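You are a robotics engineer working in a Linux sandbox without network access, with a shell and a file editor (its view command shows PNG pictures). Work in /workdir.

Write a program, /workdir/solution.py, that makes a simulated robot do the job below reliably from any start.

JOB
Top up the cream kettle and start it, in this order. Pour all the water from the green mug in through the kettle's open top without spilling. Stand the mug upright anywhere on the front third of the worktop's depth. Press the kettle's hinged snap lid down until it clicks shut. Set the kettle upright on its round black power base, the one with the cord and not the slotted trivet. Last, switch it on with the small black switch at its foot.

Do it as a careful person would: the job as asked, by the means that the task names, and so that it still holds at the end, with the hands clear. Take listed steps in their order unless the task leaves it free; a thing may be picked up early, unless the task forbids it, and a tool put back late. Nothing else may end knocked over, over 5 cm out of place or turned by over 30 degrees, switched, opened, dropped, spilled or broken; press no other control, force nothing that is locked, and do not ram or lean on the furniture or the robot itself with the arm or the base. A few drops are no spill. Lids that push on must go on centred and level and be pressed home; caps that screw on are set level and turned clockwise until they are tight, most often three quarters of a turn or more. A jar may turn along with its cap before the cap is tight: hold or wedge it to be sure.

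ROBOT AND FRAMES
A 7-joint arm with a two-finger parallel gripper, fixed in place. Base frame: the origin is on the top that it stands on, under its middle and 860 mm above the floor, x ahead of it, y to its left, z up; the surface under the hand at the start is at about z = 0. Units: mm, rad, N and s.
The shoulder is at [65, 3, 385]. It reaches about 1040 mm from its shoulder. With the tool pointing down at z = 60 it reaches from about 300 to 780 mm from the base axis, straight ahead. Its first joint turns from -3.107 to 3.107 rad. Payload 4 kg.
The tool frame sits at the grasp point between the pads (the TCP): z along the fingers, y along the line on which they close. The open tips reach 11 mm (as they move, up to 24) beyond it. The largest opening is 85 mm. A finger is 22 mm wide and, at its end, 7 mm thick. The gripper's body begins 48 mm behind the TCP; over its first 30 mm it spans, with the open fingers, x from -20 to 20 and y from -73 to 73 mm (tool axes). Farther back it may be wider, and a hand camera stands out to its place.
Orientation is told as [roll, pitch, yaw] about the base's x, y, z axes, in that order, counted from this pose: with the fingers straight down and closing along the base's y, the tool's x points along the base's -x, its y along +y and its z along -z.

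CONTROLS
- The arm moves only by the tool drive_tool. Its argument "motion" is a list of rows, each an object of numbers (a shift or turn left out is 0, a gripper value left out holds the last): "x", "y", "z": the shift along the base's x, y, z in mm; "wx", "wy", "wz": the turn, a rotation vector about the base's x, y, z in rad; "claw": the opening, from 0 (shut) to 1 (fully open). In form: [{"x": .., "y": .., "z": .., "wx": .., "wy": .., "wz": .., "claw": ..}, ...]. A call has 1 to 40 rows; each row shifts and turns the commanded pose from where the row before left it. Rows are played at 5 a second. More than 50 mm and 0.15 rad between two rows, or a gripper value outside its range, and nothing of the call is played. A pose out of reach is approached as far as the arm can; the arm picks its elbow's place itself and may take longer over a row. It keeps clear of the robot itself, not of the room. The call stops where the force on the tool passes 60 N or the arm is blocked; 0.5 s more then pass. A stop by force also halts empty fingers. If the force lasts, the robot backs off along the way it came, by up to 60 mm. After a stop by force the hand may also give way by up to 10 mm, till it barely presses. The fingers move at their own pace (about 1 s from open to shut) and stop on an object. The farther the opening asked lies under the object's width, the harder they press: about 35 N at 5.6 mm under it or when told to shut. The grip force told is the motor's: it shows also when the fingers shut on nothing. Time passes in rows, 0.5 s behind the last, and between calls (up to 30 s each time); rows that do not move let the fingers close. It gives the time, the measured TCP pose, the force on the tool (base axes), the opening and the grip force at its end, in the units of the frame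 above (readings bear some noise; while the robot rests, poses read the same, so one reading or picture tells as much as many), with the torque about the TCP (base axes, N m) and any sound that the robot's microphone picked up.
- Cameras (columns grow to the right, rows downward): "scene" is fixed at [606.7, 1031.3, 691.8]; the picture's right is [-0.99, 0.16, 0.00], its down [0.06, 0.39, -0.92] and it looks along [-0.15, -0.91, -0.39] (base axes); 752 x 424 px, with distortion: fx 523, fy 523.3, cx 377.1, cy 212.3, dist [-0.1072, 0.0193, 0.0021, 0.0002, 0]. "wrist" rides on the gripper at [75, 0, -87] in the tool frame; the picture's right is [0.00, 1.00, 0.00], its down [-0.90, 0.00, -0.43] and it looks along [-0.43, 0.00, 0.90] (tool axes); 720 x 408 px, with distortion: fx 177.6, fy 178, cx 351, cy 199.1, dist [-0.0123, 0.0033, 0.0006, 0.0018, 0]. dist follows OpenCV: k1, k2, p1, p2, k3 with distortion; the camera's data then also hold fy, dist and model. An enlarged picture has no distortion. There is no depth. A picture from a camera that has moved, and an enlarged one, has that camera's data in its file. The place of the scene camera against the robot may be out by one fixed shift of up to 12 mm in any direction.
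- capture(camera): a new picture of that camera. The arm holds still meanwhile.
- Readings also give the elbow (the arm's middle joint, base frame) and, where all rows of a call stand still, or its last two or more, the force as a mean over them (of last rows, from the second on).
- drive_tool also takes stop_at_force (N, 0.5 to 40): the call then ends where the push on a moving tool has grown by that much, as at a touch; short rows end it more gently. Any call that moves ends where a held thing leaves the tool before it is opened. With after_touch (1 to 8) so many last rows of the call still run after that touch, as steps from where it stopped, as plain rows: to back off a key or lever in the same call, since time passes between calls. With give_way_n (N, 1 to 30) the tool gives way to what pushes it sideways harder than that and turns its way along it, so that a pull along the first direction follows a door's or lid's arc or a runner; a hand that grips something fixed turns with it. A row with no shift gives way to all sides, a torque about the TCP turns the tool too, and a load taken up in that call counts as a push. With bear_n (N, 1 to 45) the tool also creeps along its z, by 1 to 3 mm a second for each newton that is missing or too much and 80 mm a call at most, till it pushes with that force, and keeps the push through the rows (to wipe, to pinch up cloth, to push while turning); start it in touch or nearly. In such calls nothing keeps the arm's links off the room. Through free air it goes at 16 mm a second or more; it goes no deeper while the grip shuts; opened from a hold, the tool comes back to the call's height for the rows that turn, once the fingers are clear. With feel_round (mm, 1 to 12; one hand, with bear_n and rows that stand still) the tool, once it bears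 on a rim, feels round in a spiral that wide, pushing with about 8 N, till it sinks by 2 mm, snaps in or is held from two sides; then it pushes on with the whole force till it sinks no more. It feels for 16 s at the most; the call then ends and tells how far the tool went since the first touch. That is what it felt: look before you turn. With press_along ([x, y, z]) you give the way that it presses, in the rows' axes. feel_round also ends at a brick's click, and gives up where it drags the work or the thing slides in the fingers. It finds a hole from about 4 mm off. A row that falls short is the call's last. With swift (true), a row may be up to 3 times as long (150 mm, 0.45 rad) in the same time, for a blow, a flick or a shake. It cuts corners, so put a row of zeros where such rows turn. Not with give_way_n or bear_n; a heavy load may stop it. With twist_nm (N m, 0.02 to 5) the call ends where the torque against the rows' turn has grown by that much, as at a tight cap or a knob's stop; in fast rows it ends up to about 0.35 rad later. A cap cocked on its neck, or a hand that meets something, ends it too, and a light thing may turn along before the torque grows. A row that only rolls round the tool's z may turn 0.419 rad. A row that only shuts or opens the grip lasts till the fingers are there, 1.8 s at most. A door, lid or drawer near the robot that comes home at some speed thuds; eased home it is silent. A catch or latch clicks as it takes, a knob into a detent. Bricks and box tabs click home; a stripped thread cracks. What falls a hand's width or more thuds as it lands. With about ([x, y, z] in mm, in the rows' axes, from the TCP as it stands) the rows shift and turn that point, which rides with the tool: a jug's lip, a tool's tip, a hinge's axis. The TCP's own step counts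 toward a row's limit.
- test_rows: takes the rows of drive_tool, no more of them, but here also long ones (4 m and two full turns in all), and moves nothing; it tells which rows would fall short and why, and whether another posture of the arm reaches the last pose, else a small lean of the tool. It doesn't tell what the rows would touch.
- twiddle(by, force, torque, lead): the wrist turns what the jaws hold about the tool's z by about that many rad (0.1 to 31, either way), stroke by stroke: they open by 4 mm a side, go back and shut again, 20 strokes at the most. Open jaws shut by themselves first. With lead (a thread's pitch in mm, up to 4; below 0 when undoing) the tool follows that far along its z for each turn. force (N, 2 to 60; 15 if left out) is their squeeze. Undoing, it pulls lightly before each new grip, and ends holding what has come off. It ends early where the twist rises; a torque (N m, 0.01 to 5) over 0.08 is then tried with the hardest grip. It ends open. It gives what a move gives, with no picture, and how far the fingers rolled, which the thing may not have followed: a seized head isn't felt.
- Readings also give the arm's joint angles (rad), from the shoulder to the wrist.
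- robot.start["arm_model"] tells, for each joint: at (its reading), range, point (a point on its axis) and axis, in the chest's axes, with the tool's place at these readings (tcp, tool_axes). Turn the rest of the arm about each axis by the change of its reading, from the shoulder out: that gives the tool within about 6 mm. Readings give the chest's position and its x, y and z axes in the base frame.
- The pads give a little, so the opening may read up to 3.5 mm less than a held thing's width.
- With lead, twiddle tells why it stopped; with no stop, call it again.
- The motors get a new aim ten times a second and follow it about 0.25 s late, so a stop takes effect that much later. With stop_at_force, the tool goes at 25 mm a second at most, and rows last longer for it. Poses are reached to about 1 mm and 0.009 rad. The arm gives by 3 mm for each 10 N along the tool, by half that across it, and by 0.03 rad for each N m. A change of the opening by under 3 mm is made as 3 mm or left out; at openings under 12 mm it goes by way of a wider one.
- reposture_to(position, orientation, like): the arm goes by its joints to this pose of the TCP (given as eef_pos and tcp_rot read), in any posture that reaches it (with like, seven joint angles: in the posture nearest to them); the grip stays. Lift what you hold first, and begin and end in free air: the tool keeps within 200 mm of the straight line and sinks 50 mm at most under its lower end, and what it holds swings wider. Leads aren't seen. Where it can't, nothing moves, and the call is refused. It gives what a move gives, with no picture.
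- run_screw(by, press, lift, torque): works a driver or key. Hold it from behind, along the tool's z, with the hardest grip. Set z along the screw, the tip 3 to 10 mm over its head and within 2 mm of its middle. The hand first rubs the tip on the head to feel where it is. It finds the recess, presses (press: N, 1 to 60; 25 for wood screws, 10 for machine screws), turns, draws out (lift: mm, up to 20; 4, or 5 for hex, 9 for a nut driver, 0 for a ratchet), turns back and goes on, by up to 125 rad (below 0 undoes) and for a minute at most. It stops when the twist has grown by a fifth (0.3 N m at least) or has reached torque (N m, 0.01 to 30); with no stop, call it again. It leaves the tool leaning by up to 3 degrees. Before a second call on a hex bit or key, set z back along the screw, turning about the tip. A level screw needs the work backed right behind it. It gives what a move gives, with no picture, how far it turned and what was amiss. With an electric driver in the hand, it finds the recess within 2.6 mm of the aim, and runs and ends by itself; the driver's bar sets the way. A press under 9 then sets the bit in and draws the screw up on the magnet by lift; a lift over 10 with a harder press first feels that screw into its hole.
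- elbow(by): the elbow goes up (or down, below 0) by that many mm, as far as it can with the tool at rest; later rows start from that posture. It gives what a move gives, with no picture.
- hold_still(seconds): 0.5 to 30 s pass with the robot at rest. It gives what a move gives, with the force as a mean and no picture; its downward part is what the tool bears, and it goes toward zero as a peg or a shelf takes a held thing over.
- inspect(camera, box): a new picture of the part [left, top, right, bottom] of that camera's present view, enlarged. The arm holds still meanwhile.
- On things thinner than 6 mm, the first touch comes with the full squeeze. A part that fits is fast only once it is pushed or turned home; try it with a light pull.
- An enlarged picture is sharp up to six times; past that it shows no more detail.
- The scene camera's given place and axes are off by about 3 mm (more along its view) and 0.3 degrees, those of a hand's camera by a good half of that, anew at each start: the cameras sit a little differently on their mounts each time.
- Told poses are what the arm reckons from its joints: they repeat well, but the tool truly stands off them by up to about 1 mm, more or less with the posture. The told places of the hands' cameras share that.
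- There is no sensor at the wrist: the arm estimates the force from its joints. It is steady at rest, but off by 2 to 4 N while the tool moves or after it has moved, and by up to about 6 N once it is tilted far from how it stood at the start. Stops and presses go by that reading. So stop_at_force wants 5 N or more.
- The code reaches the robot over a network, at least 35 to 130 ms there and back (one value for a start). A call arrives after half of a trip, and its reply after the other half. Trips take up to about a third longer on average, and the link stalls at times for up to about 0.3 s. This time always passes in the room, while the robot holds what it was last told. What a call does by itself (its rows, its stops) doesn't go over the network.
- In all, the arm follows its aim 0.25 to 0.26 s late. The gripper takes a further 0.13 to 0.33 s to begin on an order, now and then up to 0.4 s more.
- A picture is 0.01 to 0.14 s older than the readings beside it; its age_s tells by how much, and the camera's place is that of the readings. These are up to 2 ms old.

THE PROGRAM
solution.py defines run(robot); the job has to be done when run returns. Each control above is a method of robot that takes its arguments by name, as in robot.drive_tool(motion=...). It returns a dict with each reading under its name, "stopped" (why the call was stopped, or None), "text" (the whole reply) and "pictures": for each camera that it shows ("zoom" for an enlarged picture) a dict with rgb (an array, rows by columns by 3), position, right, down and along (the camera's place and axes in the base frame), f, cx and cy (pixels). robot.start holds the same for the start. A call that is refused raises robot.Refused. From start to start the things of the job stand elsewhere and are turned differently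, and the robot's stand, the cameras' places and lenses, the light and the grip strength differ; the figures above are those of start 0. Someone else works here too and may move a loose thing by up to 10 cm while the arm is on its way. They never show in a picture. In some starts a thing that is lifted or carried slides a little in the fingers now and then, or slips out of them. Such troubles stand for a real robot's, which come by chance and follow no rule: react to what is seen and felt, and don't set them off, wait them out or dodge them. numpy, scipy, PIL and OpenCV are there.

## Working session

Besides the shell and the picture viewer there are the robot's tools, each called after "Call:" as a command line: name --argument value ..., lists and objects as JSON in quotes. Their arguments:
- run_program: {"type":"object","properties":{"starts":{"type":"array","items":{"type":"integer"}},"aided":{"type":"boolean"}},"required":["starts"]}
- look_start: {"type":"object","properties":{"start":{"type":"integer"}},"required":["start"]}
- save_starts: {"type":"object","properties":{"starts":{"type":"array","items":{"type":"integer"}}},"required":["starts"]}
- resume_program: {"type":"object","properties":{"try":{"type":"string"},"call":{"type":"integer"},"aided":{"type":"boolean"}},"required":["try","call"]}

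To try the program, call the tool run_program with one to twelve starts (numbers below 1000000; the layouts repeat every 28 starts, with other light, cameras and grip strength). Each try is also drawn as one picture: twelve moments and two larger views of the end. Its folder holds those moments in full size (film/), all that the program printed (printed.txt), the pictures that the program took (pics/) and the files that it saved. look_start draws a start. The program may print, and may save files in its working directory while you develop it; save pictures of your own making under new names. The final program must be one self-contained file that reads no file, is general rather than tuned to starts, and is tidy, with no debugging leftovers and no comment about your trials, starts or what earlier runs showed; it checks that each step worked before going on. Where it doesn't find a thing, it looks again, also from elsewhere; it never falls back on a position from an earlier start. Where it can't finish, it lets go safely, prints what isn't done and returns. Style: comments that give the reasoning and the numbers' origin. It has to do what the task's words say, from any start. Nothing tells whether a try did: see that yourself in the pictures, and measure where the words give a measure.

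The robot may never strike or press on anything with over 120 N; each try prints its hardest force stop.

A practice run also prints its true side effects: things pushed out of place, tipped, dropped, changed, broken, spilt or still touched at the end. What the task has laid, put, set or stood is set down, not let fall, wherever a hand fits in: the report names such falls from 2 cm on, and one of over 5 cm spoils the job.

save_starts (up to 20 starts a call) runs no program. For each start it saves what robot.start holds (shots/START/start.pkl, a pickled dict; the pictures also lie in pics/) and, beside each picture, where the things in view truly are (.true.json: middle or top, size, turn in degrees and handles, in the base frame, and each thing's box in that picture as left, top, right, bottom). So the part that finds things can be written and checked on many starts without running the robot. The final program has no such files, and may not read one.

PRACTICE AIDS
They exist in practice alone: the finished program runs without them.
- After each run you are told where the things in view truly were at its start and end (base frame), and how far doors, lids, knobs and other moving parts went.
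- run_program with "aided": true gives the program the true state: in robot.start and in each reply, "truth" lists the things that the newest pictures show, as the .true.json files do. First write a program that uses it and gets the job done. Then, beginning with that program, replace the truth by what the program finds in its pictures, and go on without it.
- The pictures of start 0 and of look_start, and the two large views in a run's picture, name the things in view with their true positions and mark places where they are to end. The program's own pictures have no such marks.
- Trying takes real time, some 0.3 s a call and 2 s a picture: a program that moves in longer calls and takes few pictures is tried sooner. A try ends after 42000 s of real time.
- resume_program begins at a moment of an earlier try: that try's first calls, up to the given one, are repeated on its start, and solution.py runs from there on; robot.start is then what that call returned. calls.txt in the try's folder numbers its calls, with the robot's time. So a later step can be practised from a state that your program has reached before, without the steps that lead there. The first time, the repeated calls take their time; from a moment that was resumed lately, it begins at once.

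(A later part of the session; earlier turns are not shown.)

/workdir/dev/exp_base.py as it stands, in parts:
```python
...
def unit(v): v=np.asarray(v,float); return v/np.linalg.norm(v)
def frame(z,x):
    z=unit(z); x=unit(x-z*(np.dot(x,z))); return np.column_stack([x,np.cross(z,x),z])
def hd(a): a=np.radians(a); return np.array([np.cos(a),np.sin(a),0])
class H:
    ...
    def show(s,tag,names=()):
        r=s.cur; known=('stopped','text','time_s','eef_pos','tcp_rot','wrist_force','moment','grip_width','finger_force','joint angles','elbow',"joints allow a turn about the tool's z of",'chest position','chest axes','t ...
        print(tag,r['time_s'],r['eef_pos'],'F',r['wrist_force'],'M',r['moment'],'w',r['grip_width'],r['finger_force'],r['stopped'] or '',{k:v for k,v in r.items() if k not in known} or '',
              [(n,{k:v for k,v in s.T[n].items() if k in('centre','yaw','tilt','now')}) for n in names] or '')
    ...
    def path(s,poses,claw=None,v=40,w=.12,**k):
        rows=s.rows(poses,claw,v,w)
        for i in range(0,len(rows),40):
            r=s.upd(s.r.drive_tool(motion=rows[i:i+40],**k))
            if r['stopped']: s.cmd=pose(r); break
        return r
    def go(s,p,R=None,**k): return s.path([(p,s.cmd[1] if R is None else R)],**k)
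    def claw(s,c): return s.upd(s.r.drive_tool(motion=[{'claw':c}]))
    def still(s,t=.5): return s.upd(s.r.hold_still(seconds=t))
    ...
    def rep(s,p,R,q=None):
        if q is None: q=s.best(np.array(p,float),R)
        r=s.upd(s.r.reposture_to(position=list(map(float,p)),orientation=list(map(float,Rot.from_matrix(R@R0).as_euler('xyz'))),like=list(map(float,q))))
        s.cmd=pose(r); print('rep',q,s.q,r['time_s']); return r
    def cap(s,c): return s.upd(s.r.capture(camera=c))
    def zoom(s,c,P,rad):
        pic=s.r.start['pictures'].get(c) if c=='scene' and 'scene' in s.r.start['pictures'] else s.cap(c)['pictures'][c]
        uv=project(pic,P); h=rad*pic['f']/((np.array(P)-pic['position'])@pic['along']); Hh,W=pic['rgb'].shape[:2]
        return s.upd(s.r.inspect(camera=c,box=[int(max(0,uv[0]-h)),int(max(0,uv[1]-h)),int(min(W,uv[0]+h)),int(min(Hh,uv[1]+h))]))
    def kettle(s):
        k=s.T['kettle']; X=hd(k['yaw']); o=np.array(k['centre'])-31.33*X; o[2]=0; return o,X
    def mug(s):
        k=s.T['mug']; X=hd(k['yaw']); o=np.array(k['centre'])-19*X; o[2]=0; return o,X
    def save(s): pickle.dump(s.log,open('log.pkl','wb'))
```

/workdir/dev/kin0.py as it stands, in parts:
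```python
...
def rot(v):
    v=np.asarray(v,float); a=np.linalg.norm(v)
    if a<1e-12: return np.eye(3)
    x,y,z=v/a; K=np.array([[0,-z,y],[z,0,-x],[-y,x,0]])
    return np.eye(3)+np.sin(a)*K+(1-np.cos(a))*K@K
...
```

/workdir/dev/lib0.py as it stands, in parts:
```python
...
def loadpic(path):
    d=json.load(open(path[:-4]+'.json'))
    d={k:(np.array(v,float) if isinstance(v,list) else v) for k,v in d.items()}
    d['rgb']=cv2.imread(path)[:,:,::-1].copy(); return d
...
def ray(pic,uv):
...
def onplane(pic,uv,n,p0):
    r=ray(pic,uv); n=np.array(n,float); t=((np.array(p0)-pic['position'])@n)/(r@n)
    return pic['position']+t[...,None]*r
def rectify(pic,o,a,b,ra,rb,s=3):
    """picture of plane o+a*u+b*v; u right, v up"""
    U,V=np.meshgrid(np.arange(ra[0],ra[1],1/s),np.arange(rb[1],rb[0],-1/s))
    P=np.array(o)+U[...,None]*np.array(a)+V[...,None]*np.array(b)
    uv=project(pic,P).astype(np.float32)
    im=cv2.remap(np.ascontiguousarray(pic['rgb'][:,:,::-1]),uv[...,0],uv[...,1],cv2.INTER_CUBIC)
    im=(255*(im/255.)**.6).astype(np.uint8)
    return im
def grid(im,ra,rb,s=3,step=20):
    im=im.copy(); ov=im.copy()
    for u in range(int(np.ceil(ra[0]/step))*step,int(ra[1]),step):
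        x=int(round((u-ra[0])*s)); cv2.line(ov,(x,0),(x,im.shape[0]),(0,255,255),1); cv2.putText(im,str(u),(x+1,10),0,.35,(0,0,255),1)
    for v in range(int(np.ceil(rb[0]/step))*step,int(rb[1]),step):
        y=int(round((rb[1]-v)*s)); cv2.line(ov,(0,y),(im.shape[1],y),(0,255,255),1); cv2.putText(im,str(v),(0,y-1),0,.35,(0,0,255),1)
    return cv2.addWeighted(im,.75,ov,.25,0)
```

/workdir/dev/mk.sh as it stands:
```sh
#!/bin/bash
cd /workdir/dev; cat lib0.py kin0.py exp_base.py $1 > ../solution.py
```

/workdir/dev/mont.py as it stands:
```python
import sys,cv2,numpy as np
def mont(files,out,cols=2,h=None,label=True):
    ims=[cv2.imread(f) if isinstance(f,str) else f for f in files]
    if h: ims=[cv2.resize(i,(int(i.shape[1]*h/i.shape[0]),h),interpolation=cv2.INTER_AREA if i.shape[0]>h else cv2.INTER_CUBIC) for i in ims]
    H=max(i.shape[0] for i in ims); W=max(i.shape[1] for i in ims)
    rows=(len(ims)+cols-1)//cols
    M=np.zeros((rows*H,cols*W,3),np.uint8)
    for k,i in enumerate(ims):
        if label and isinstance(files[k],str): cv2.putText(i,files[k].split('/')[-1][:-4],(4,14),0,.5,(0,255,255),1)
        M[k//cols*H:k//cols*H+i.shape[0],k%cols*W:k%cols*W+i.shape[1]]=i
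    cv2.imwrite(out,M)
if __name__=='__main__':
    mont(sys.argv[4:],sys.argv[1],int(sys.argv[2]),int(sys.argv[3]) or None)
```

View /workdir/view/a.png

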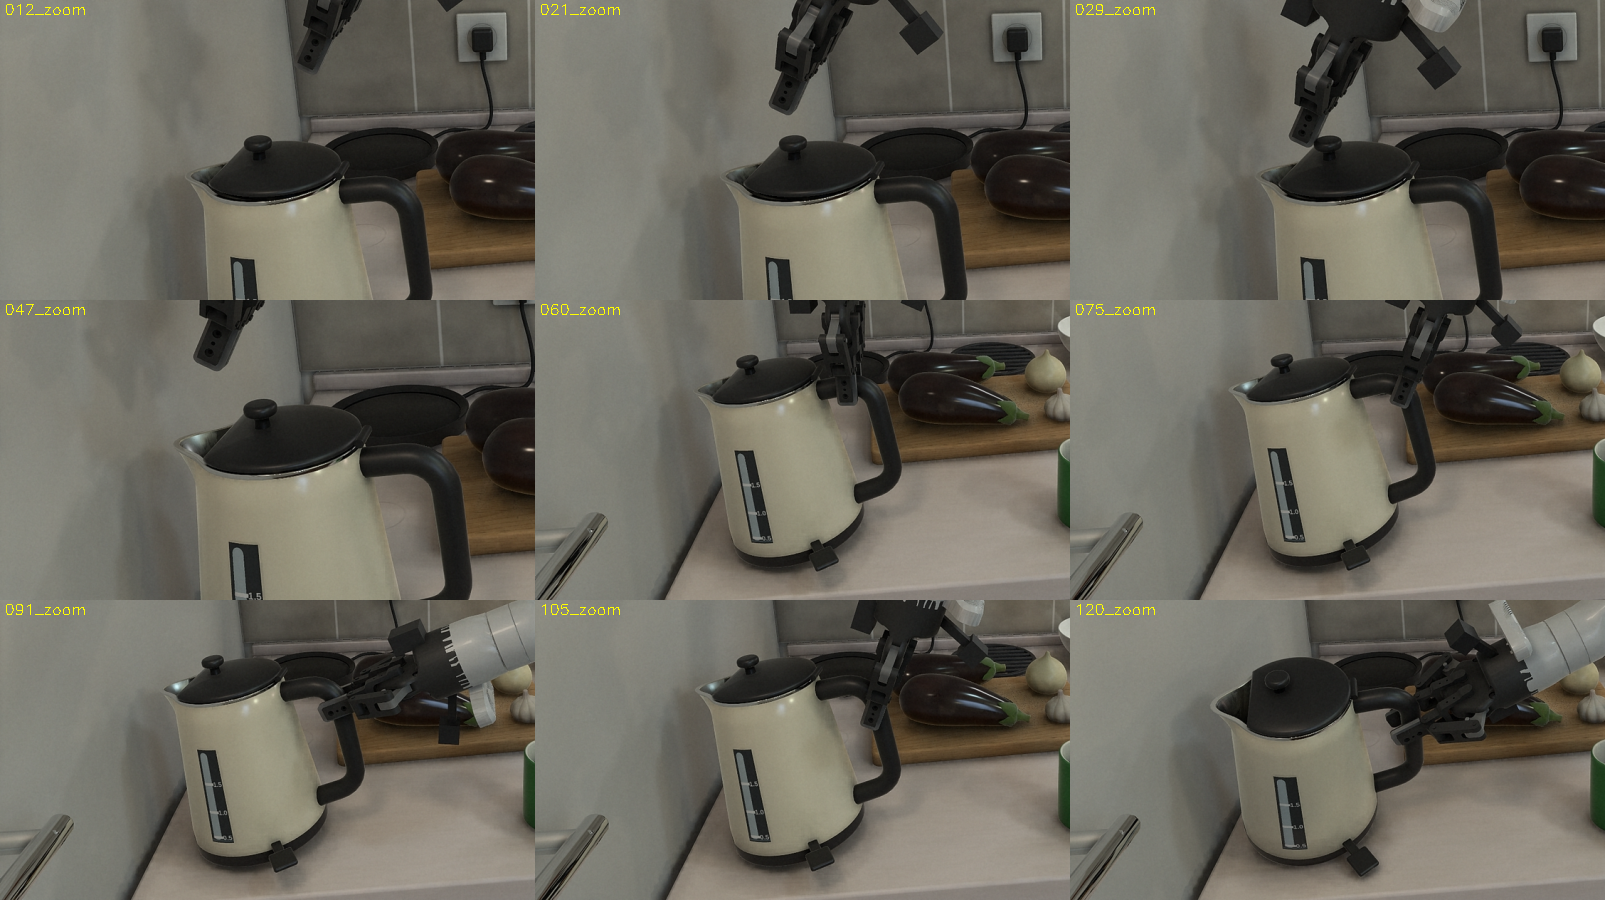

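```bash
cd /workdir; sed -n 38,44p runs/005_start14/calls.txt; cat > dev/e2.py <<'E'
def run(robot):
    h=H(robot); h.cap('scene'); o,X=h.kettle(); Y=np.cross(Z,X)
    def trial(name,P,R,op,cl,back=70,rep=False):
        if rep: h.rep(P-R[:,2]*130+Z*40,R)
        h.claw(op/85); h.go(P-R[:,2]*back,R); h.go(P,v=15,stop_at_force=15); h.still(); h.show(name+' at',['kettle'])
        h.claw(cl/85); h.still(); h.show(name+' grip',['kettle'])
        for dz in (15,35):
            h.go(P+Z*dz,v=5); h.still(2); h.show(name+' %d'%dz,['kettle'])
        h.still(8); h.show(name+' late',['kettle'])
        h.zoom('scene',o+Z*130+X*40,170)
        h.go(P,v=5,stop_at_force=30); h.claw(op/85); h.show(name+' down',['kettle'])
        h.go(P-R[:,2]*back,v=20)
    h.go(h.cmd[0]+X*150)
    R=frame(-Z,X); trial('deep0',o+X*124+Z*150,R,50,0)
    o,X=h.kettle(); Y=np.cross(Z,X)
    t=.5; R=frame(-Z*np.cos(t)-X*np.sin(t),X); trial('tipbody',o+X*83+Z*172,R,50,0,back=60)
    h.go(h.cmd[0]+Z*80+X*40)
    first=True
    for al,zt,op,cl in ((45,126,68,55),(45,126,68,0),(25,135,55,0),(0,145,50,0)):
        o,X=h.kettle(); Y=np.cross(Z,X); a=np.radians(al)
        zz=unit(Y-.3*X); Xo=np.cross(zz,Z)
        R=frame(zz,Xo*np.sin(a)+Z*np.cos(a))
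        if first: h.rep(o+X*124+Z*330-zz*130,R); first=False
        trial(f'wedge{al}_{cl}',o+X*123.5+Z*zt,R,op,cl)
    h.save()
E
dev/mk.sh e2.py
cat > dev/pr.sh <<'E'
#!/bin/bash
d=$(ls -d /workdir/runs/* | tail -1); [ -n "$1" ] && d=$(ls -d /workdir/runs/$1*)
sed -e "s/{'mean force': \[[^]]*\]}//; s/'centre'/c/g; s/'kettle/'k/g; s/\.0\([],]\)/\1/g; s/'//g" $d/printed.txt | cut -c1-260
E
chmod +x dev/pr.sh
cat >> dev/exp_base.py <<'E'
import sys,io,atexit
E
```

```text
38 46.4 s hold_still
39 47.5 s drive_tool
40 47.6 s inspect
41 49.4 s drive_tool
42 51.1 s drive_tool
43 54.5 s drive_tool
44 56.2 s drive_tool
```

Call:
resume_program --try "005_start14" --call 41 --aided true

```text
start 14: the program ran to its end; ended at 269 s after 100 calls; force stops 0; side effects: none; picture: runs/006_start14/film.png
truly, at the start (base frame, mm): mug middle [358.0, 16.0, 48.0], turned 100.0 degrees; kettle middle [720.0, -12.0, 98.0], turned 174.0 degrees; kettle lid middle [698.0, -10.0, 256.0], turned to 81.9 degrees (shut 0.0, open 82.0); kettle base top [717.0, -496.0, 17.0], turned 180.0 degrees; kettle switch middle [706.0, 86.0, 22.0], turned to -0.0 degrees (shut 0.0, open 14.0)
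truly, at the end (base frame, mm): mug middle [358.0, 16.0, 48.0], turned 100.0 degrees; kettle middle [705.0, 10.0, 98.0], turned -177.0 degrees; kettle lid middle [733.0, 11.0, 199.0], turned to -0.0 degrees (shut 0.0, open 82.0); kettle base top [717.0, -496.0, 17.0], turned 180.0 degrees; kettle switch middle [676.0, 105.0, 22.0], turned to 0.0 degrees (shut 0.0, open 14.0); top wide drawer middle [612.0, -96.0, -128.0], slid to 0.0 (shut 0.0, open 380.0); aubergine middle [499.0, -235.0, 63.0], turned 172.0 degrees; wooden board middle [470.0, -290.0, 11.0], turned -177.0 degrees; garlic bulb middle [340.0, -240.0, 48.0], turned 180.0 degrees; aubergine middle [519.0, -350.0, 62.0], turned -168.0 degrees
truly, parts that move: kettle lid turns from 0 (shut) to 82 (open) degrees: 81.9 at the start, -0 to 81.9 on the way, -0 at the end; kettle switch turns from 0 (shut) to 14 (open) degrees: -0 at the start, -0 to -0 on the way, 0 at the end; top wide drawer slides from 0 (shut) to 380 (open) mm: 0 at the start, 0 to 0 on the way, 0 at the end
: [708.0, 0.0, 98.0], 'yaw': 179.0, 'tilt': 0})]
wedge25_0 at 209.5 [614.9, 1.8, 132.2] F [0.6, 0.4, -2.2] M [-0.14, -0.18, -0.23] w 54.7 0.0  {'mean force': [0.51, 0.42, -2.18]} [('kettle', {'centre': [708.0, 0.0, 98.0], 'yaw': 179.0, 'tilt': 0})]
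wedge25_0 grip 212.1 [615.0, 1.8, 131.9] F [-0.7, 0.9, -2.4] M [-0.45, 0.9, -0.17] w 36.0 38.9  {'mean force': [-0.64, 0.88, -2.38]} [('kettle', {'centre': [707.0, 0.0, 98.0], 'yaw': 180.0, 'tilt': 0})]
wedge25_0 15 217.2 [615.9, 2.0, 147.9] F [2.0, -1.8, -16.0] M [-0.37, 1.27, -0.49] w 35.6 38.5  {'mean force': [2.01, -1.69, -15.93]} [('kettle', {'centre': [708.0, 10.0, 116.0], 'yaw': -175.0, 'tilt': 5})]
wedge25_0 35 221.2 [615.0, 1.9, 167.8] F [1.5, -1.1, -16.1] M [-0.48, 1.38, -0.37] w 35.6 38.4  {'mean force': [1.52, -1.17, -16.08]} [('kettle', {'centre': [707.0, 10.0, 136.0], 'yaw': -175.0, 'tilt': 5})]
wedge25_0 late 229.8 [615.1, 1.9, 167.9] F [1.6, -1.2, -16.1] M [-0.49, 1.38, -0.38] w 35.6 38.7  {'mean force': [1.53, -1.17, -16.05]} [('kettle', {'centre': [707.0, 10.0, 136.0], 'yaw': -175.0, 'tilt': 5})]
wedge25_0 down 234.1 [615.7, 2.1, 132.8] F [0.9, -1.1, -1.1] M [-0.02, -0.08, -0.02] w 54.7 0.1  {'mean force': [1.15, -1.03, -3.04]} [('kettle', {'centre': [707.0, 12.0, 98.0], 'yaw': -177.0, 'tilt': 0})]
wedge0_0 at 242.5 [614.7, 6.9, 143.0] F [1.1, 0.3, -0.8] M [0.1, -0.11, -0.33] w 49.6 0.0  {'mean force': [1.01, 0.22, -0.84]} [('kettle', {'centre': [707.0, 12.0, 98.0], 'yaw': -177.0, 'tilt': 0})]
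wedge0_0 grip 245.2 [614.9, 7.5, 143.0] F [2.4, 0.4, -1.0] M [-0.21, 0.24, -0.15] w 23.7 38.5  {'mean force': [2.5, 0.3, -1.11]} [('kettle', {'centre': [706.0, 12.0, 98.0], 'yaw': -177.0, 'tilt': 0})]
wedge0_0 15 250.3 [614.7, 7.0, 158.2] F [0.6, -1.1, -14.7] M [-0.34, 1.2, -0.23] w 24.8 38.6  {'mean force': [0.69, -1.13, -14.75]} [('kettle', {'centre': [701.0, 19.0, 107.0], 'yaw': -173.0, 'tilt': 6})]
wedge0_0 35 254.3 [614.5, 7.5, 178.2] F [0.8, -1.7, -15.7] M [-0.24, 1.26, -0.19] w 25.2 38.9  {'mean force': [0.79, -1.69, -15.7]} [('kettle', {'centre': [700.0, 22.0, 126.0], 'yaw': -172.0, 'tilt': 7})]
wedge0_0 late 262.9 [614.5, 7.5, 178.2] F [0.8, -1.7, -15.8] M [-0.27, 1.24, -0.2] w 25.2 38.9  {'mean force': [0.82, -1.72, -15.73]} [('kettle', {'centre': [700.0, 22.0, 126.0], 'yaw': -172.0, 'tilt': 7})]
wedge0_0 down 267.4 [614.6, 6.7, 143.3] F [1.0, -1.4, -0.7] M [0.01, -0.1, -0.45] w 50.4 0.2  {'mean force': [0.68, -0.64, -1.6]} [('kettle', {'centre': [705.0, 10.0, 98.0], 'yaw': -177.0, 'tilt': 0})]
```

```bash
cd /workdir; dev/pr.sh | head -26; python3 dev/mont.py view/a.png 3 300 $(ls runs/006*/pics/*zoom.png | tail -6)
```

```text
deep0 at 59.3 [618.8, -2.6, 150.8] F [0.6, -1.1, -0.4] M [0.26, 0.17, -0.12] w 50.4 0.1   [(k, {c: [711, -11, 98], yaw: 174, tilt: 0})]
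deep0 grip 62.0 [618.6, -1.9, 150.4] F [-2.8, -2, -0.3] M [0.28, -0.24, -0.4] w 23.2 38.9   [(k, {c: [711, -11, 98], yaw: 174, tilt: 0})]
deep0 15 65.8 [618.4, -2.3, 161.6] F [-0.1, -2, -13.9] M [0.34, 0.59, -0.03] w 23.2 38.4   [(k, {c: [708, -11, 104], yaw: 174, tilt: 3})]
deep0 35 70.0 [618, -1.7, 185.1] F [0.7, -1.9, -10.8] M [0.34, 0.85, -0.05] w 23.2 39.1   [(k, {c: [698, -10, 116], yaw: 174, tilt: 11})]
deep0 late 78.7 [618.3, -1.6, 185.1] F [0, -2.3, -10.7] M [0.6, 0.61, -0.07] w 23.2 39.4   [(k, {c: [698, -10, 116], yaw: 174, tilt: 11})]
deep0 down 83.9 [618.5, -1.5, 153.1] F [0.6, -2.4, -0.9] M [0.36, 0.11, 0.01] w 50.0 0.2   [(k, {c: [710, -11, 98], yaw: 174, tilt: 0})]
tipbody at 92.2 [658.6, -6.1, 172.2] F [-0.6, -0.7, -0.7] M [0.27, -0.11, -0.13] w 50.0 0.1   [(k, {c: [710, -11, 98], yaw: 174, tilt: 0})]
tipbody grip 95.1 [658.5, -5.7, 172.2] F [-0.5, -0.5, 0.7] M [0.38, 0.42, -0.04] w 23.2 38.8   [(k, {c: [710, -11, 98], yaw: 174, tilt: 0})]
tipbody 15 99.0 [657.9, -5.6, 182.2] F [-0.7, -2.2, -13] M [0.41, 0.34, -0.09] w 23.7 38.6   [(k, {c: [704, -11, 105], yaw: 174, tilt: 4})]
tipbody 35 103.2 [656.1, -6.1, 203.7] F [-0.5, -1.9, -14.8] M [0.18, 0.75, -0.07] w 23.7 38.7   [(k, {c: [696, -11, 123], yaw: 174, tilt: 8})]
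tipbody late 111.8 [656.4, -5.2, 203.9] F [-0.3, -1.4, -15.6] M [0.33, 0.68, -0.01] w 23.7 38.6   [(k, {c: [696, -10, 123], yaw: 174, tilt: 8})]
tipbody down 117.8 [655.5, -5.7, 176.3] F [-0.9, -0.9, -0.5] M [0.14, -0.1, 0.02] w 50.0 0.1   [(k, {c: [707, -11, 98], yaw: 174, tilt: 0})]
rep [ 1.18  1.52  1.31  1.06  0.19  1.53 -2.56] [ 1.17  1.51  1.29  1.05  0.2   1.54 -2.57] 135.6
wedge45_55 at 143.2 [615.2, -0.9, 125] F [-0.6, 0.6, -1] M [-0.17, 0.03, 0.01] w 68.0 0.1   [(k, {c: [707, -11, 98], yaw: 174, tilt: 0})]
wedge45_55 grip 145.5 [615.2, -0.5, 124.7] F [0.1, 0.5, -1.8] M [-0.38, 0.72, 0.01] w 56.0 17.6   [(k, {c: [707, -11, 98], yaw: 174, tilt: 0})]
wedge45_55 15 149.9 [615.4, -0.8, 139.2] F [2.9, 0.1, -15.1] M [0.12, 1.32, -0.56] w 57.5 17.8   [(k, {c: [704, -11, 105], yaw: 172, tilt: 5})]
wedge45_55 35 154.8 [616, -0.7, 160.1] F [0.5, -0.6, -16.4] M [-0.03, 1.3, -0.19] w 57.5 17.7   [(k, {c: [706, -10, 127], yaw: 172, tilt: 5})]
wedge45_55 late 163.4 [616, -0.7, 160.1] F [0.5, -0.7, -16.4] M [0, 1.33, -0.18] w 57.5 17.2   [(k, {c: [706, -10, 127], yaw: 172, tilt: 5})]
wedge45_55 down 168.3 [616.9, 0.2, 126.8] F [0.7, -2.3, -0.5] M [0.08, -0.17, -0.29] w 68.7 0.1   [(k, {c: [708, -11, 98], yaw: 172, tilt: 0})]
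wedge45_0 at 175.9 [616.3, 2.1, 124] F [0.7, 1.9, -1] M [0.1, -0.05, -0.19] w 68.7 0.0   [(k, {c: [708, -11, 98], yaw: 172, tilt: 0})]
wedge45_0 grip 179.0 [615.9, 2.3, 120.9] F [1.6, -0.5, -9.2] M [0.14, 1.39, -0.2] w 41.6 33.6   [(k, {c: [710, -19, 106], yaw: 166, tilt: 13})]
wedge45_0 15 182.8 [615.7, 2.5, 137.5] F [1.8, -0.3, -16.3] M [0.06, 1.48, -0.2] w 41.6 33.2   [(k, {c: [711, -14, 126], yaw: 169, tilt: 15})]
wedge45_0 35 187.6 [615.9, 2.5, 159.3] F [0, -0.4, -16.7] M [0.1, 1.46, 0.01] w 41.6 33.7   [(k, {c: [711, -14, 148], yaw: 169, tilt: 15})]
wedge45_0 late 196.2 [615.9, 2.5, 159.3] F [0, -0.5, -16.8] M [0.05, 1.47, 0.01] w 41.6 32.9   [(k, {c: [711, -14, 148], yaw: 169, tilt: 15})]
wedge45_0 down 200.7 [615.7, 2.5, 124.3] F [0.6, 0.4, -1.5] M [-0.08, -0.08, -0.18] w 68.7 0.0   [(k, {c: [708, 0, 98], yaw: 179, tilt: 0})]
wedge25_0 at 209.5 [614.9, 1.8, 132.2] F [0.6, 0.4, -2.2] M [-0.14, -0.18, -0.23] w 54.7 0.0   [(k, {c: [708, 0, 98], yaw: 179, tilt: 0})]
```

View /workdir/view/a.png

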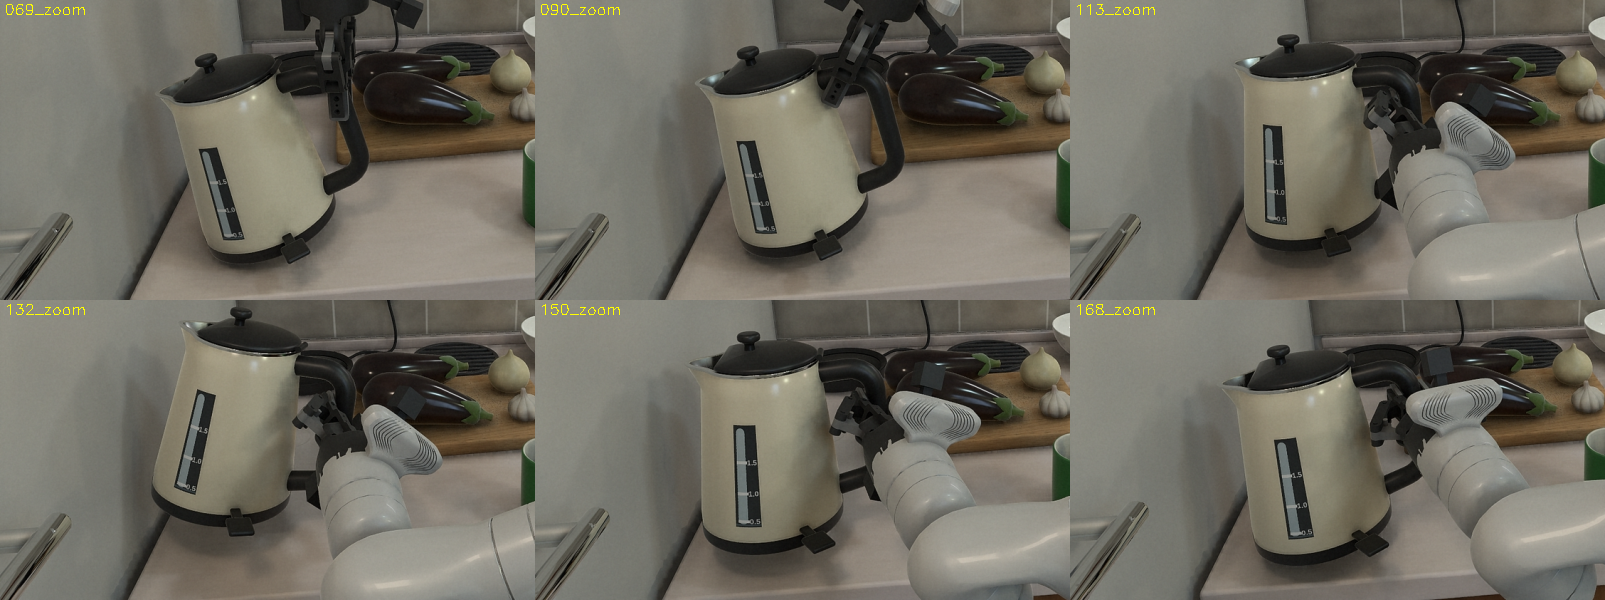

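```bash
cd /workdir/dev; cat > truth.py <<'E'
import json,numpy as np
def things(s):
    T={}
    for c in ('wrist','scene'):
        for t in json.load(open(f'/workdir/shots/{s%28}/pics/000_{c}.true.json'))['things']:
            if t['name']=='mug' and t['centre'][2]>560: continue
            T[t['name']]=t
    return T
def room(s):
    """yaw, u of the worktop's end, v of its front edge"""
    s%=28; yaw={7:45,10:45,21:-45}.get(s,0); T=things(s)
    if 'worktop' in T: return 0.,T['worktop']['top'][0]+775.5,93.
    if s==18: return 0.,889.5,93.
    a=np.radians(yaw); b=T['kettle base']['top']; return a,round((b[0]*np.cos(a)+b[1]*np.sin(a)-667)/50)*50+789.5,93.
def roomT(s):
    a,u,v=room(s); U=np.array([np.cos(a),np.sin(a),0]); V=np.array([-np.sin(a),np.cos(a),0]); return u*U+v*V,U,V
E
cat > t3.py <<'E'
from lib0 import *; from truth import *
from mont import mont
P=lambda s,c='scene':loadpic(f'../shots/{s}/pics/000_{c}.png')
ims=[]
ra=(-300,300); rb=(-300,400)
ims.append(grid(rectify(P(5),[0,0,100],[1,0,0],[0,1,0],ra,rb,.8),ra,rb,.8,50))
o,U,V=roomT(5); ra=(-700,100); rb=(-800,-100)
ims.append(grid(rectify(P(5),o+[0,0,580],U,V,ra,rb,.8),ra,rb,.8,50))
o,U,V=roomT(16); ra=(-600,100); rb=(-800,100)
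ims.append(grid(rectify(P(16),o,U,V,ra,rb,.62),ra,rb,.62,50))
top=np.hstack([i[:558] for i in ims])
ims=[]
o,U,V=roomT(19); ra=(-1500,300); rb=(-100,1100)
ims.append(grid(rectify(P(19),o-750*V,U,[0,0,1],ra,rb,.45),ra,rb,.45,100))
o,U,V=roomT(22); ra=(-800,900); rb=(-100,1100)
ims.append(grid(rectify(P(22),o+10*U,V,[0,0,1],ra,rb,.45),ra,rb,.45,100))
bot=np.hstack(ims); W=max(top.shape[1],bot.shape[1])
cv2.imwrite('../view/a.png',np.vstack([np.pad(i,((0,0),(0,W-i.shape[1]),(0,0))) for i in(top,bot)]))
def tri(obs):
    A=np.zeros((3,3)); b=np.zeros(3); rs=[]
    for s,uv in obs:
        p=P(s); o,U,V=roomT(s); M=np.array([U,V,[0,0,1]]); r=M@ray(p,uv); r/=np.linalg.norm(r); c=M@(p['position']-o)
        Q=np.eye(3)-np.outer(r,r); A+=Q; b+=Q@c; rs.append((Q,c))
    x=np.linalg.solve(A,b); return x.round(),[round(np.linalg.norm(Q@(x-c))) for Q,c in rs]
print('lamp',tri([(19,(220,60)),(22,(228,111)),(5,(560,12))]))
print('rail end',tri([(0,(158,300)),(1,(144,240)),(3,(181,339)),(8,(133,297)),(9,(134,233)),(6,(65,269))]))
print('rail rose',tri([(0,(114,310)),(1,(117,236)),(3,(126,344)),(8,(76,301)),(9,(112,228)),(6,(17,264))]))
print('rail rose2',tri([(19,(139,382)),(22,(152,275)),(5,(524,71))]))
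print('shelf corner',tri([(0,(310,37)),(1,(413,39)),(8,(387,33)),(9,(471,32)),(23,(487,76)),(20,(420,51))]))
print('bracket low',tri([(0,(348,85)),(8,(429,91)),(9,(538,96)),(23,(549,140)),(20,(476,114))]))
print('post foot',tri([(0,(617,287)),(2,(646,287)),(19,(566,281)),(12,(623,289))]), room(0),room(2),room(19),room(12))
p=P(19); print(onplane(p,[[566,281],[596,50],[588,10]],[0,1,0],[0,190,0]))
print(onplane(P(0),[[617,287]],[0,0,1],[0,0,105]),onplane(P(22),[[454,297],[465,125],[465,85]],[0,1,0],[0,190,0]))
E
python3 t3.py
```

```text
lamp (array([-82., 300., 721.]), [9, 9, 9])
rail end (array([-39., 161., 221.]), [3, 2, 5, 4, 2, 3])
rail rose (array([ 26., 182., 224.]), [2, 2, 6, 4, 4, 4])
rail rose2 (array([-27., 668., 248.]), [35, 12, 46])
shelf corner (array([-343., -572.,  577.]), [7, 5, 2, 7, 10, 1])
bracket low (array([-462., -729.,  422.]), [3, 5, 7, 8, 3])
post foot (array([-975.,   33.,   80.]), [8, 17, 8, 16]) (0.0, 889.5, 93.0) (0.0, 889.5, 93.0) (0.0, 889.5, 93.0) (np.float64(0.0), 839.5, 93.0)
[[-47.24914511 190.         112.90127476]
 [-46.29545606 190.         738.65763518]
 [-15.30480092 190.         830.8121687 ]]
[[-67.01992083 160.51303486 105.        ]] [[-55.53310538 190.         121.85672713]
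 [-48.74867491 190.         733.20001998]
 [-40.43025553 190.         851.41776603]]
```

View /workdir/view/a.png

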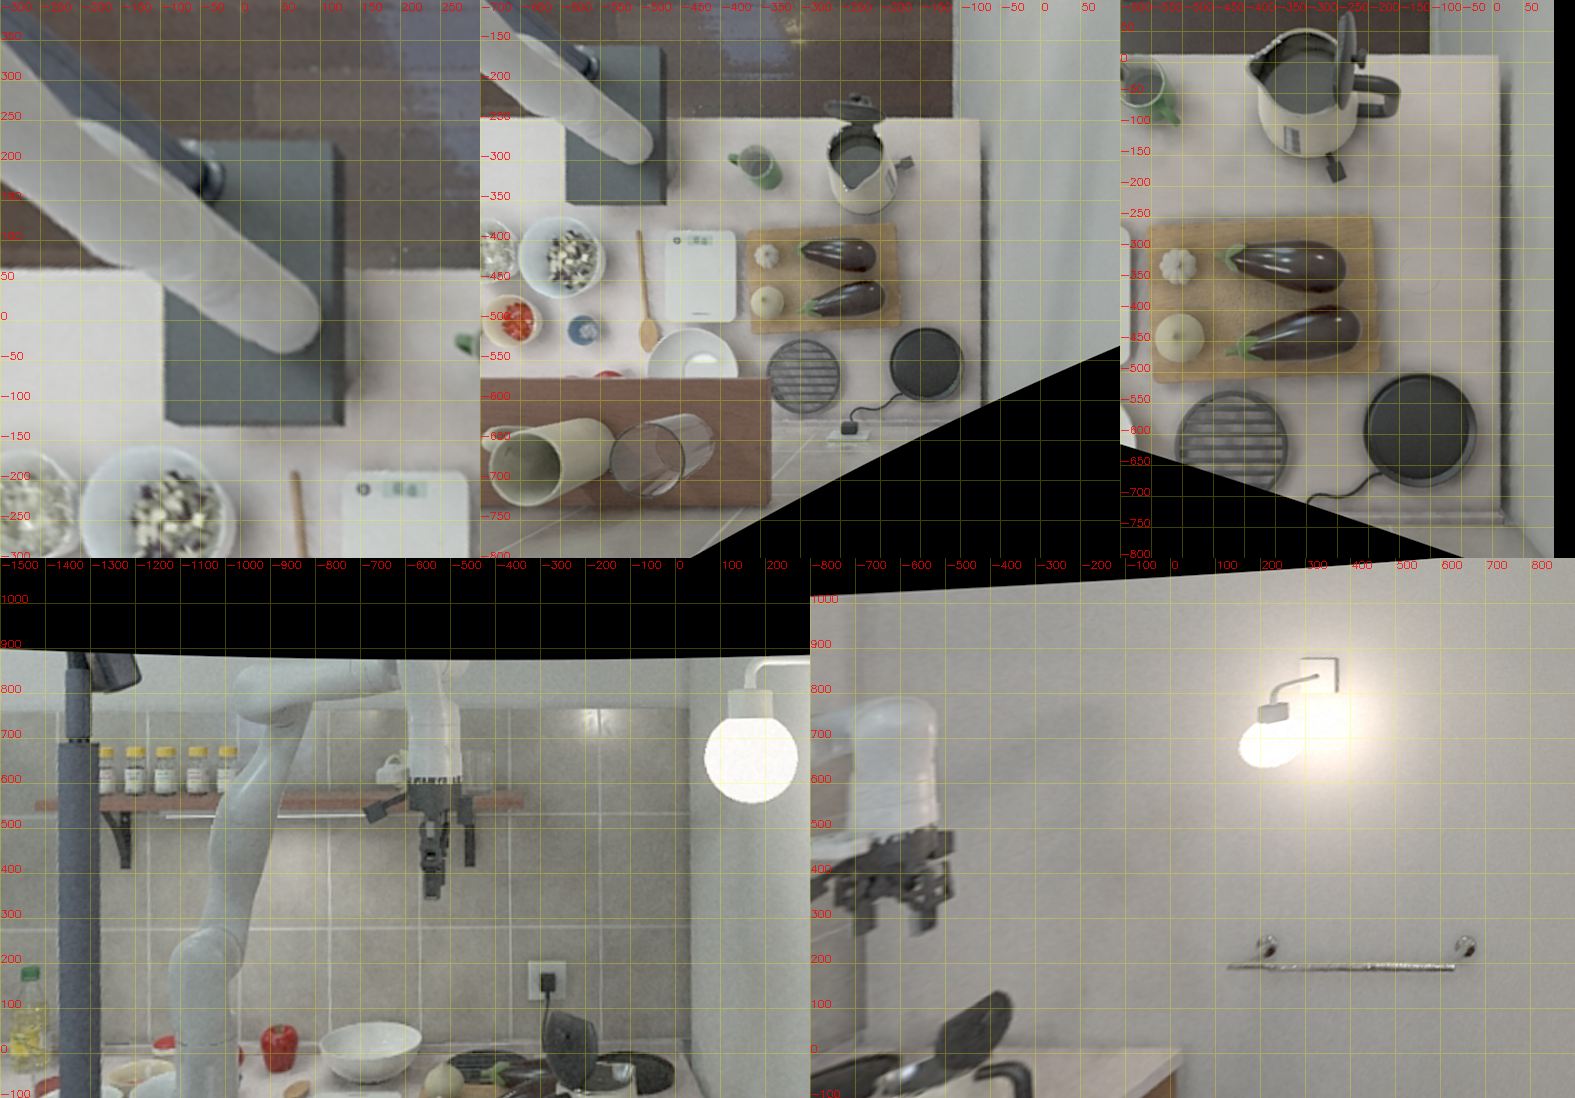

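```bash
cd /workdir; cat > dev/e3.py <<'E'
def run(robot):
    h=H(robot); m,Xm=h.mug(); o,X=h.kettle()
    ph=np.radians(20); a=hd(-115); R=frame(a*np.cos(ph)-Z*np.sin(ph),Z); P=m+Z*55
    h.rep(P-R[:,2]*120+Z*150,R); h.go(P-R[:,2]*120); h.cap('wrist'); h.go(P-R[:,2]*60); h.cap('wrist'); h.zoom('scene',m+Z*60,110)
    h.go(P,v=10,stop_at_force=10); h.still(); h.show('at',['mug'])
    h.claw(0); h.still(); h.show('grip',['mug']); h.cap('wrist')
    h.go(P+Z*30,v=6); h.still(); h.show('lift',['mug'])
    h.go(P+Z*230,v=15); h.show('up',['mug'])
    a2=hd(-90); p=hd(0); R2=rot(Z*np.radians(25))@R
    lip=lambda H_:o-p*20+Z*H_
    def at(th,H_):
        T=rot(np.cross(Z,p)*np.radians(th)); return lip(H_)-T@(p*39+Z*40),T@R2
    h.go(*at(0,325),v=15); h.still(); h.show('over',['mug']); h.cap('wrist')
    for th,H_ in ((15,310),(30,285),(40,272),(50,265),(60,258),(70,252),(80,246),(90,240),(100,238),(110,235),(120,235)):
        h.go(*at(th,H_),v=8,w=.035); h.show('th%d'%th,['mug']); h.cap('wrist'); h.zoom('scene',o+Z*240,110)
    h.still(2); h.show('end')
    h.path([at(90,245),at(45,280),at(0,325)]); h.still(); h.show('back',['mug','kettle lid']); h.cap('wrist')
    h.go(P+Z*230,R); h.go(P+Z*10); h.go(P-Z*3,v=4,stop_at_force=8); h.show('down',['mug']); h.claw(1); h.go(P-R[:,2]*120); h.show('off',['mug']); h.cap('wrist')
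    h.save()
E
dev/mk.sh e3.py
```

```text
(no output)
```

Call:
run_program --starts '[20]' --aided true

```text
start 20: the program ran to its end; ended at 70 s after 60 calls; force stops 0; side effects: none; picture: runs/007_start20/film.png
truly, at the start (base frame, mm): mug middle [322.0, 37.0, 48.0], turned -160.0 degrees; kettle middle [557.0, 2.0, 98.0], turned -45.0 degrees; kettle lid middle [573.0, -13.0, 256.0], turned to 81.9 degrees (shut 0.0, open 82.0); kettle base top [667.0, -496.0, 17.0], turned 180.0 degrees; kettle switch middle [507.0, -84.0, 22.0], turned to -0.0 degrees (shut 0.0, open 14.0)
truly, at the end (base frame, mm): mug middle [322.0, 36.0, 48.0], turned -166.0 degrees; kettle middle [557.0, 2.0, 98.0], turned -45.0 degrees; kettle lid middle [573.0, -13.0, 256.0], turned to 81.8 degrees (shut 0.0, open 82.0); kettle base top [667.0, -496.0, 17.0], turned 180.0 degrees; kettle switch middle [507.0, -84.0, 22.0], turned to 0.0 degrees (shut 0.0, open 14.0); top wide drawer middle [562.0, -96.0, -128.0], slid to 0.0 (shut 0.0, open 380.0); aubergine middle [449.0, -235.0, 63.0], turned 172.0 degrees; garlic bulb middle [290.0, -240.0, 48.0], turned 180.0 degrees; wooden board middle [420.0, -290.0, 11.0], turned -177.0 degrees
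truly, parts that move: kettle lid turns from 0 (shut) to 82 (open) degrees: 81.9 at the start, 81.8 to 81.9 on the way, 81.8 at the end; kettle switch turns from 0 (shut) to 14 (open) degrees: -0 at the start, -0 to -0 on the way, 0 at the end; top wide drawer slides from 0 (shut) to 380 (open) mm: 0 at the start, 0 to 0 on the way, 0 at the end; kitchen scale tare button slides from 0 (shut) to 2 (open) mm: -0 at the start, -0 to -0 on the way, -0 at the end
w 76.4 33.0   [('mug', {'centre': [445.0, 9.0, 269.0], 'yaw': -137.0, 'tilt': 30})]
th40 40.6 [460.3, 24.5, 267.4] F [-1.2, 1.0, -1.2] M [0.38, -0.21, 0.19] w 76.4 33.6   [('mug', {'centre': [444.0, 9.0, 269.0], 'yaw': -134.0, 'tilt': 40})]
th50 42.3 [460.2, 24.8, 269.4] F [-0.1, 1.1, -1.4] M [0.53, -0.1, -0.05] w 76.4 33.7   [('mug', {'centre': [444.0, 10.0, 274.0], 'yaw': -129.0, 'tilt': 50})]
th60 44.0 [461.4, 24.7, 271.9] F [-2.0, -0.7, -2.5] M [0.34, -0.21, -0.1] w 76.4 32.9   [('mug', {'centre': [446.0, 10.0, 279.0], 'yaw': -122.0, 'tilt': 60})]
th70 45.7 [464.2, 25.0, 275.3] F [0.2, 0.1, -0.7] M [0.5, -0.18, -0.16] w 76.4 33.2   [('mug', {'centre': [451.0, 10.0, 285.0], 'yaw': -114.0, 'tilt': 70})]
th80 47.5 [469.2, 24.4, 277.5] F [-1.7, -1.0, -0.5] M [0.51, -0.19, -0.02] w 76.4 33.2   [('mug', {'centre': [458.0, 9.0, 290.0], 'yaw': -103.0, 'tilt': 80})]
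th90 49.2 [475.0, 24.7, 279.3] F [0.1, -1.3, 3.0] M [0.89, -0.25, -0.21] w 76.4 32.8   [('mug', {'centre': [466.0, 10.0, 293.0], 'yaw': -91.0, 'tilt': 90})]
th100 50.9 [483.0, 25.0, 283.6] F [0.4, -0.6, 1.3] M [0.59, -0.23, -0.26] w 76.4 33.5   [('mug', {'centre': [476.0, 10.0, 299.0], 'yaw': -78.0, 'tilt': 100})]
th110 52.6 [491.4, 25.0, 285.8] F [-1.1, -2.9, -0.1] M [0.41, -0.2, -0.13] w 76.4 32.8   [('mug', {'centre': [487.0, 10.0, 302.0], 'yaw': -67.0, 'tilt': 110})]
th120 54.3 [500.7, 24.5, 289.5] F [-0.4, -1.9, -0.5] M [0.32, -0.05, -0.2] w 76.4 33.4   [('mug', {'centre': [500.0, 9.0, 307.0], 'yaw': -58.0, 'tilt': 120})]
end 57.0 [500.6, 24.4, 289.4] F [-0.4, -2.0, -0.4] M [0.33, -0.06, -0.2] w 76.4 32.9  {'mean force': [-0.41, -1.87, -0.5]} 
back 62.4 [476.5, 24.7, 285.1] F [-0.9, -0.9, -2.1] M [0.24, 0.1, -0.15] w 76.4 33.4  {'mean force': [-1.08, -1.05, -2.06]} [('mug', {'centre': [463.0, 10.0, 276.0], 'yaw': -141.0, 'tilt': 0}), ('kettle lid', {'centre': [573.0, -13.0, 256.0], 'now': 81.8})]
down 67.4 [340.0, 43.4, 56.9] F [1.3, 0.7, 4.7] M [0.32, -0.05, -0.15] w 76.4 33.1 stopped in row 4: the force on the tool changed by as much as was asked; the commanded pose now lies on the row's line, as far along as the tool got {'stopped in row 4': "the force on the tool changed by as much as was asked; the commanded pose now lies on the row's line, as far along as the tool got"} [('mug', {'centre': [322.0, 36.0, 48.0], 'yaw': -166.0, 'tilt': 0})]
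off 69.7 [388.2, 146.3, 96.4] F [0.9, -1.1, 1.4] M [0.22, 0.05, -0.43] w 85.2 0.1   [('mug', {'centre': [322.0, 36.0, 48.0], 'yaw': -166.0, 'tilt': 0})]
```

```bash
cd /workdir; dev/pr.sh | head -7; cd runs/007*/pics; ls *.png | tr '\n' ' '; z=($(ls *zoom.png)); w=($(ls *wrist.png)); python3 - <<E
import sys; sys.path.insert(0,'/workdir/dev')
from mont import *
z="${z[*]}".split(); w="${w[*]}".split()
Z=[cv2.imread(f)[:,150:600] for f in z[2:11]]
W=[cv2.resize(cv2.imread(f)[:360,160:545],(450,421)) for f in [w[2],w[3]]+w[6:13]]
mont(Z+W,'/workdir/view/a.png',6,250)
E
```

```text
rep [ 0.95  1.15  0.45  1.21  0.19  1.9  -2.56] [ 0.97  1.16  0.49  1.22  0.17  1.89 -2.52] 15.4
at 21.9 [340.1, 44, 55.9] F [0.6, 0.7, 1.8] M [0.25, 0.02, 0.03] w 85.2 0.1   [(mug, {c: [322, 37, 48], yaw: -160, tilt: 0})]
grip 24.6 [340, 43.7, 55.1] F [0.6, 1.1, 2.3] M [0.14, -0.09, 0.15] w 78.0 37.1   [(mug, {c: [323, 36, 48], yaw: -160, tilt: 0})]
lift 27.3 [340.7, 43, 84.8] F [1, -1.7, -2.7] M [0.2, 0, -0.47] w 78.0 37.3   [(mug, {c: [323, 35, 77], yaw: -160, tilt: 0})]
up 30.7 [340.6, 43.9, 285.7] F [0.1, -1.9, -3.2] M [0.26, -0.16, -0.26] w 76.4 33.4   [(mug, {c: [322, 36, 276], yaw: -166, tilt: 1})]
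over 34.3 [476.5, 24.7, 284.8] F [-2.2, -0.4, -1.7] M [0.26, -0.13, 0.01] w 76.4 32.9   [(mug, {c: [463, 10, 275], yaw: -141, tilt: 0})]
th15 36.6 [467.8, 24.6, 281.9] F [2.5, 0, -0.6] M [0.66, 0.03, -0.33] w 76.4 33.3   [(mug, {c: [452, 10, 276], yaw: -140, tilt: 15})]
000_scene.png 000_wrist.png 004_wrist.png 006_wrist.png 007_zoom.png 013_wrist.png 021_wrist.png 023_wrist.png 024_zoom.png 027_wrist.png 028_zoom.png 030_wrist.png 031_zoom.png 033_wrist.png 034_zoom.png 037_wrist.png 038_zoom.png 040_wrist.png 041_zoom.png 043_wrist.png 044_zoom.png 047_wrist.png 048_zoom.png 050_wrist.png 051_zoom.png 053_wrist.png 054_zoom.png 057_wrist.png 058_zoom.png 063_wrist.png 070_wrist.png 
```

View /workdir/view/a.png

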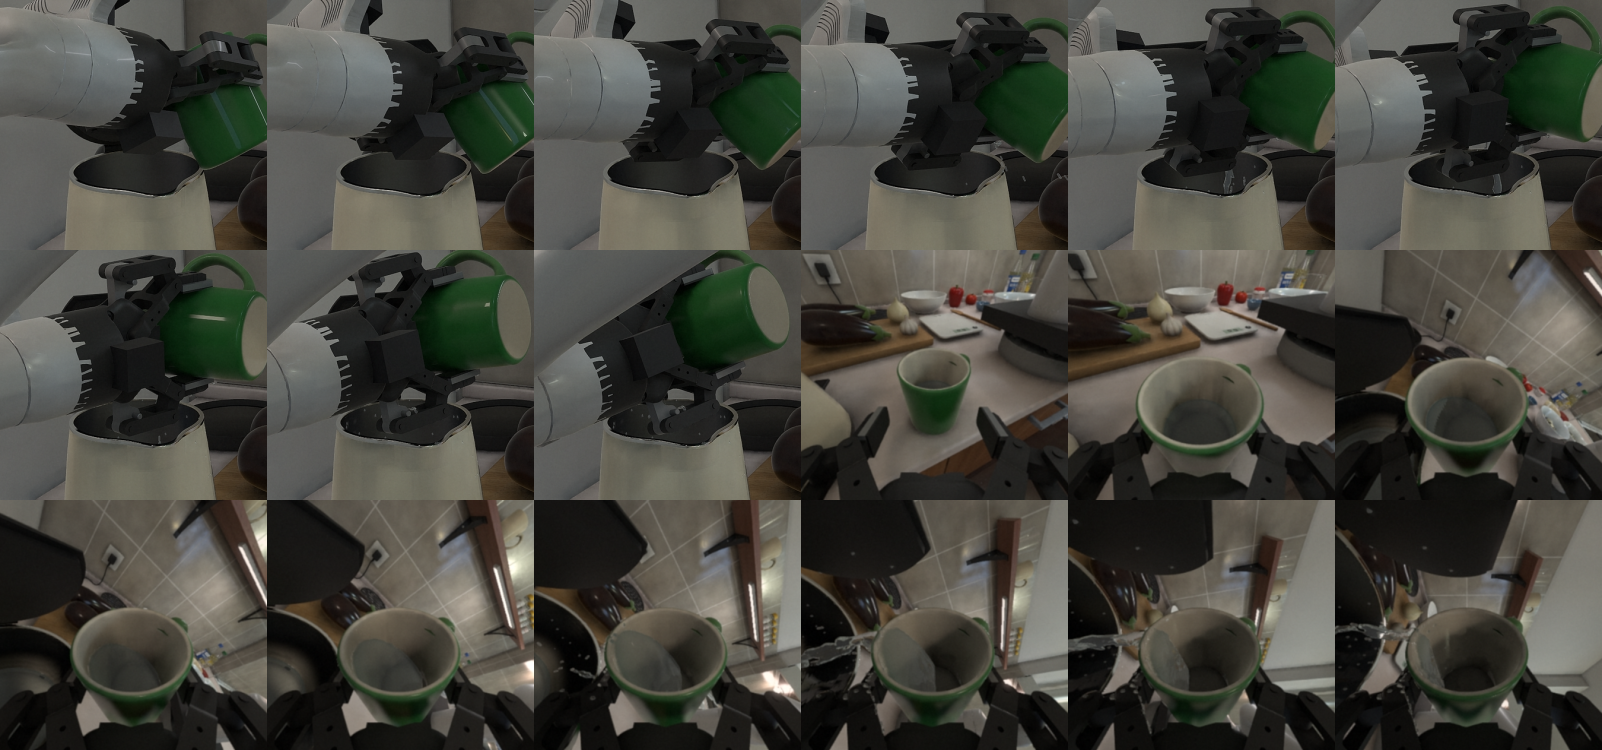

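```bash
cd /workdir/runs/007*/pics; python3 - <<E
import sys; sys.path.insert(0,'/workdir/dev')
from mont import *
g=lambda i:(255*(i/255.)**.65).astype(np.uint8)
Z=[g(cv2.imread(f'{n:03d}_zoom.png')[150:421,250:752]) for n in (38,41,44,48)]
W=[g(cv2.resize(cv2.imread(f'{n:03d}_wrist.png')[110:330,20:428],(502,271))) for n in (37,40,43,47,50,53,57,63)]
mont(Z+W,'/workdir/view/a.png',3,None)
E
```

```text
(no output)
```

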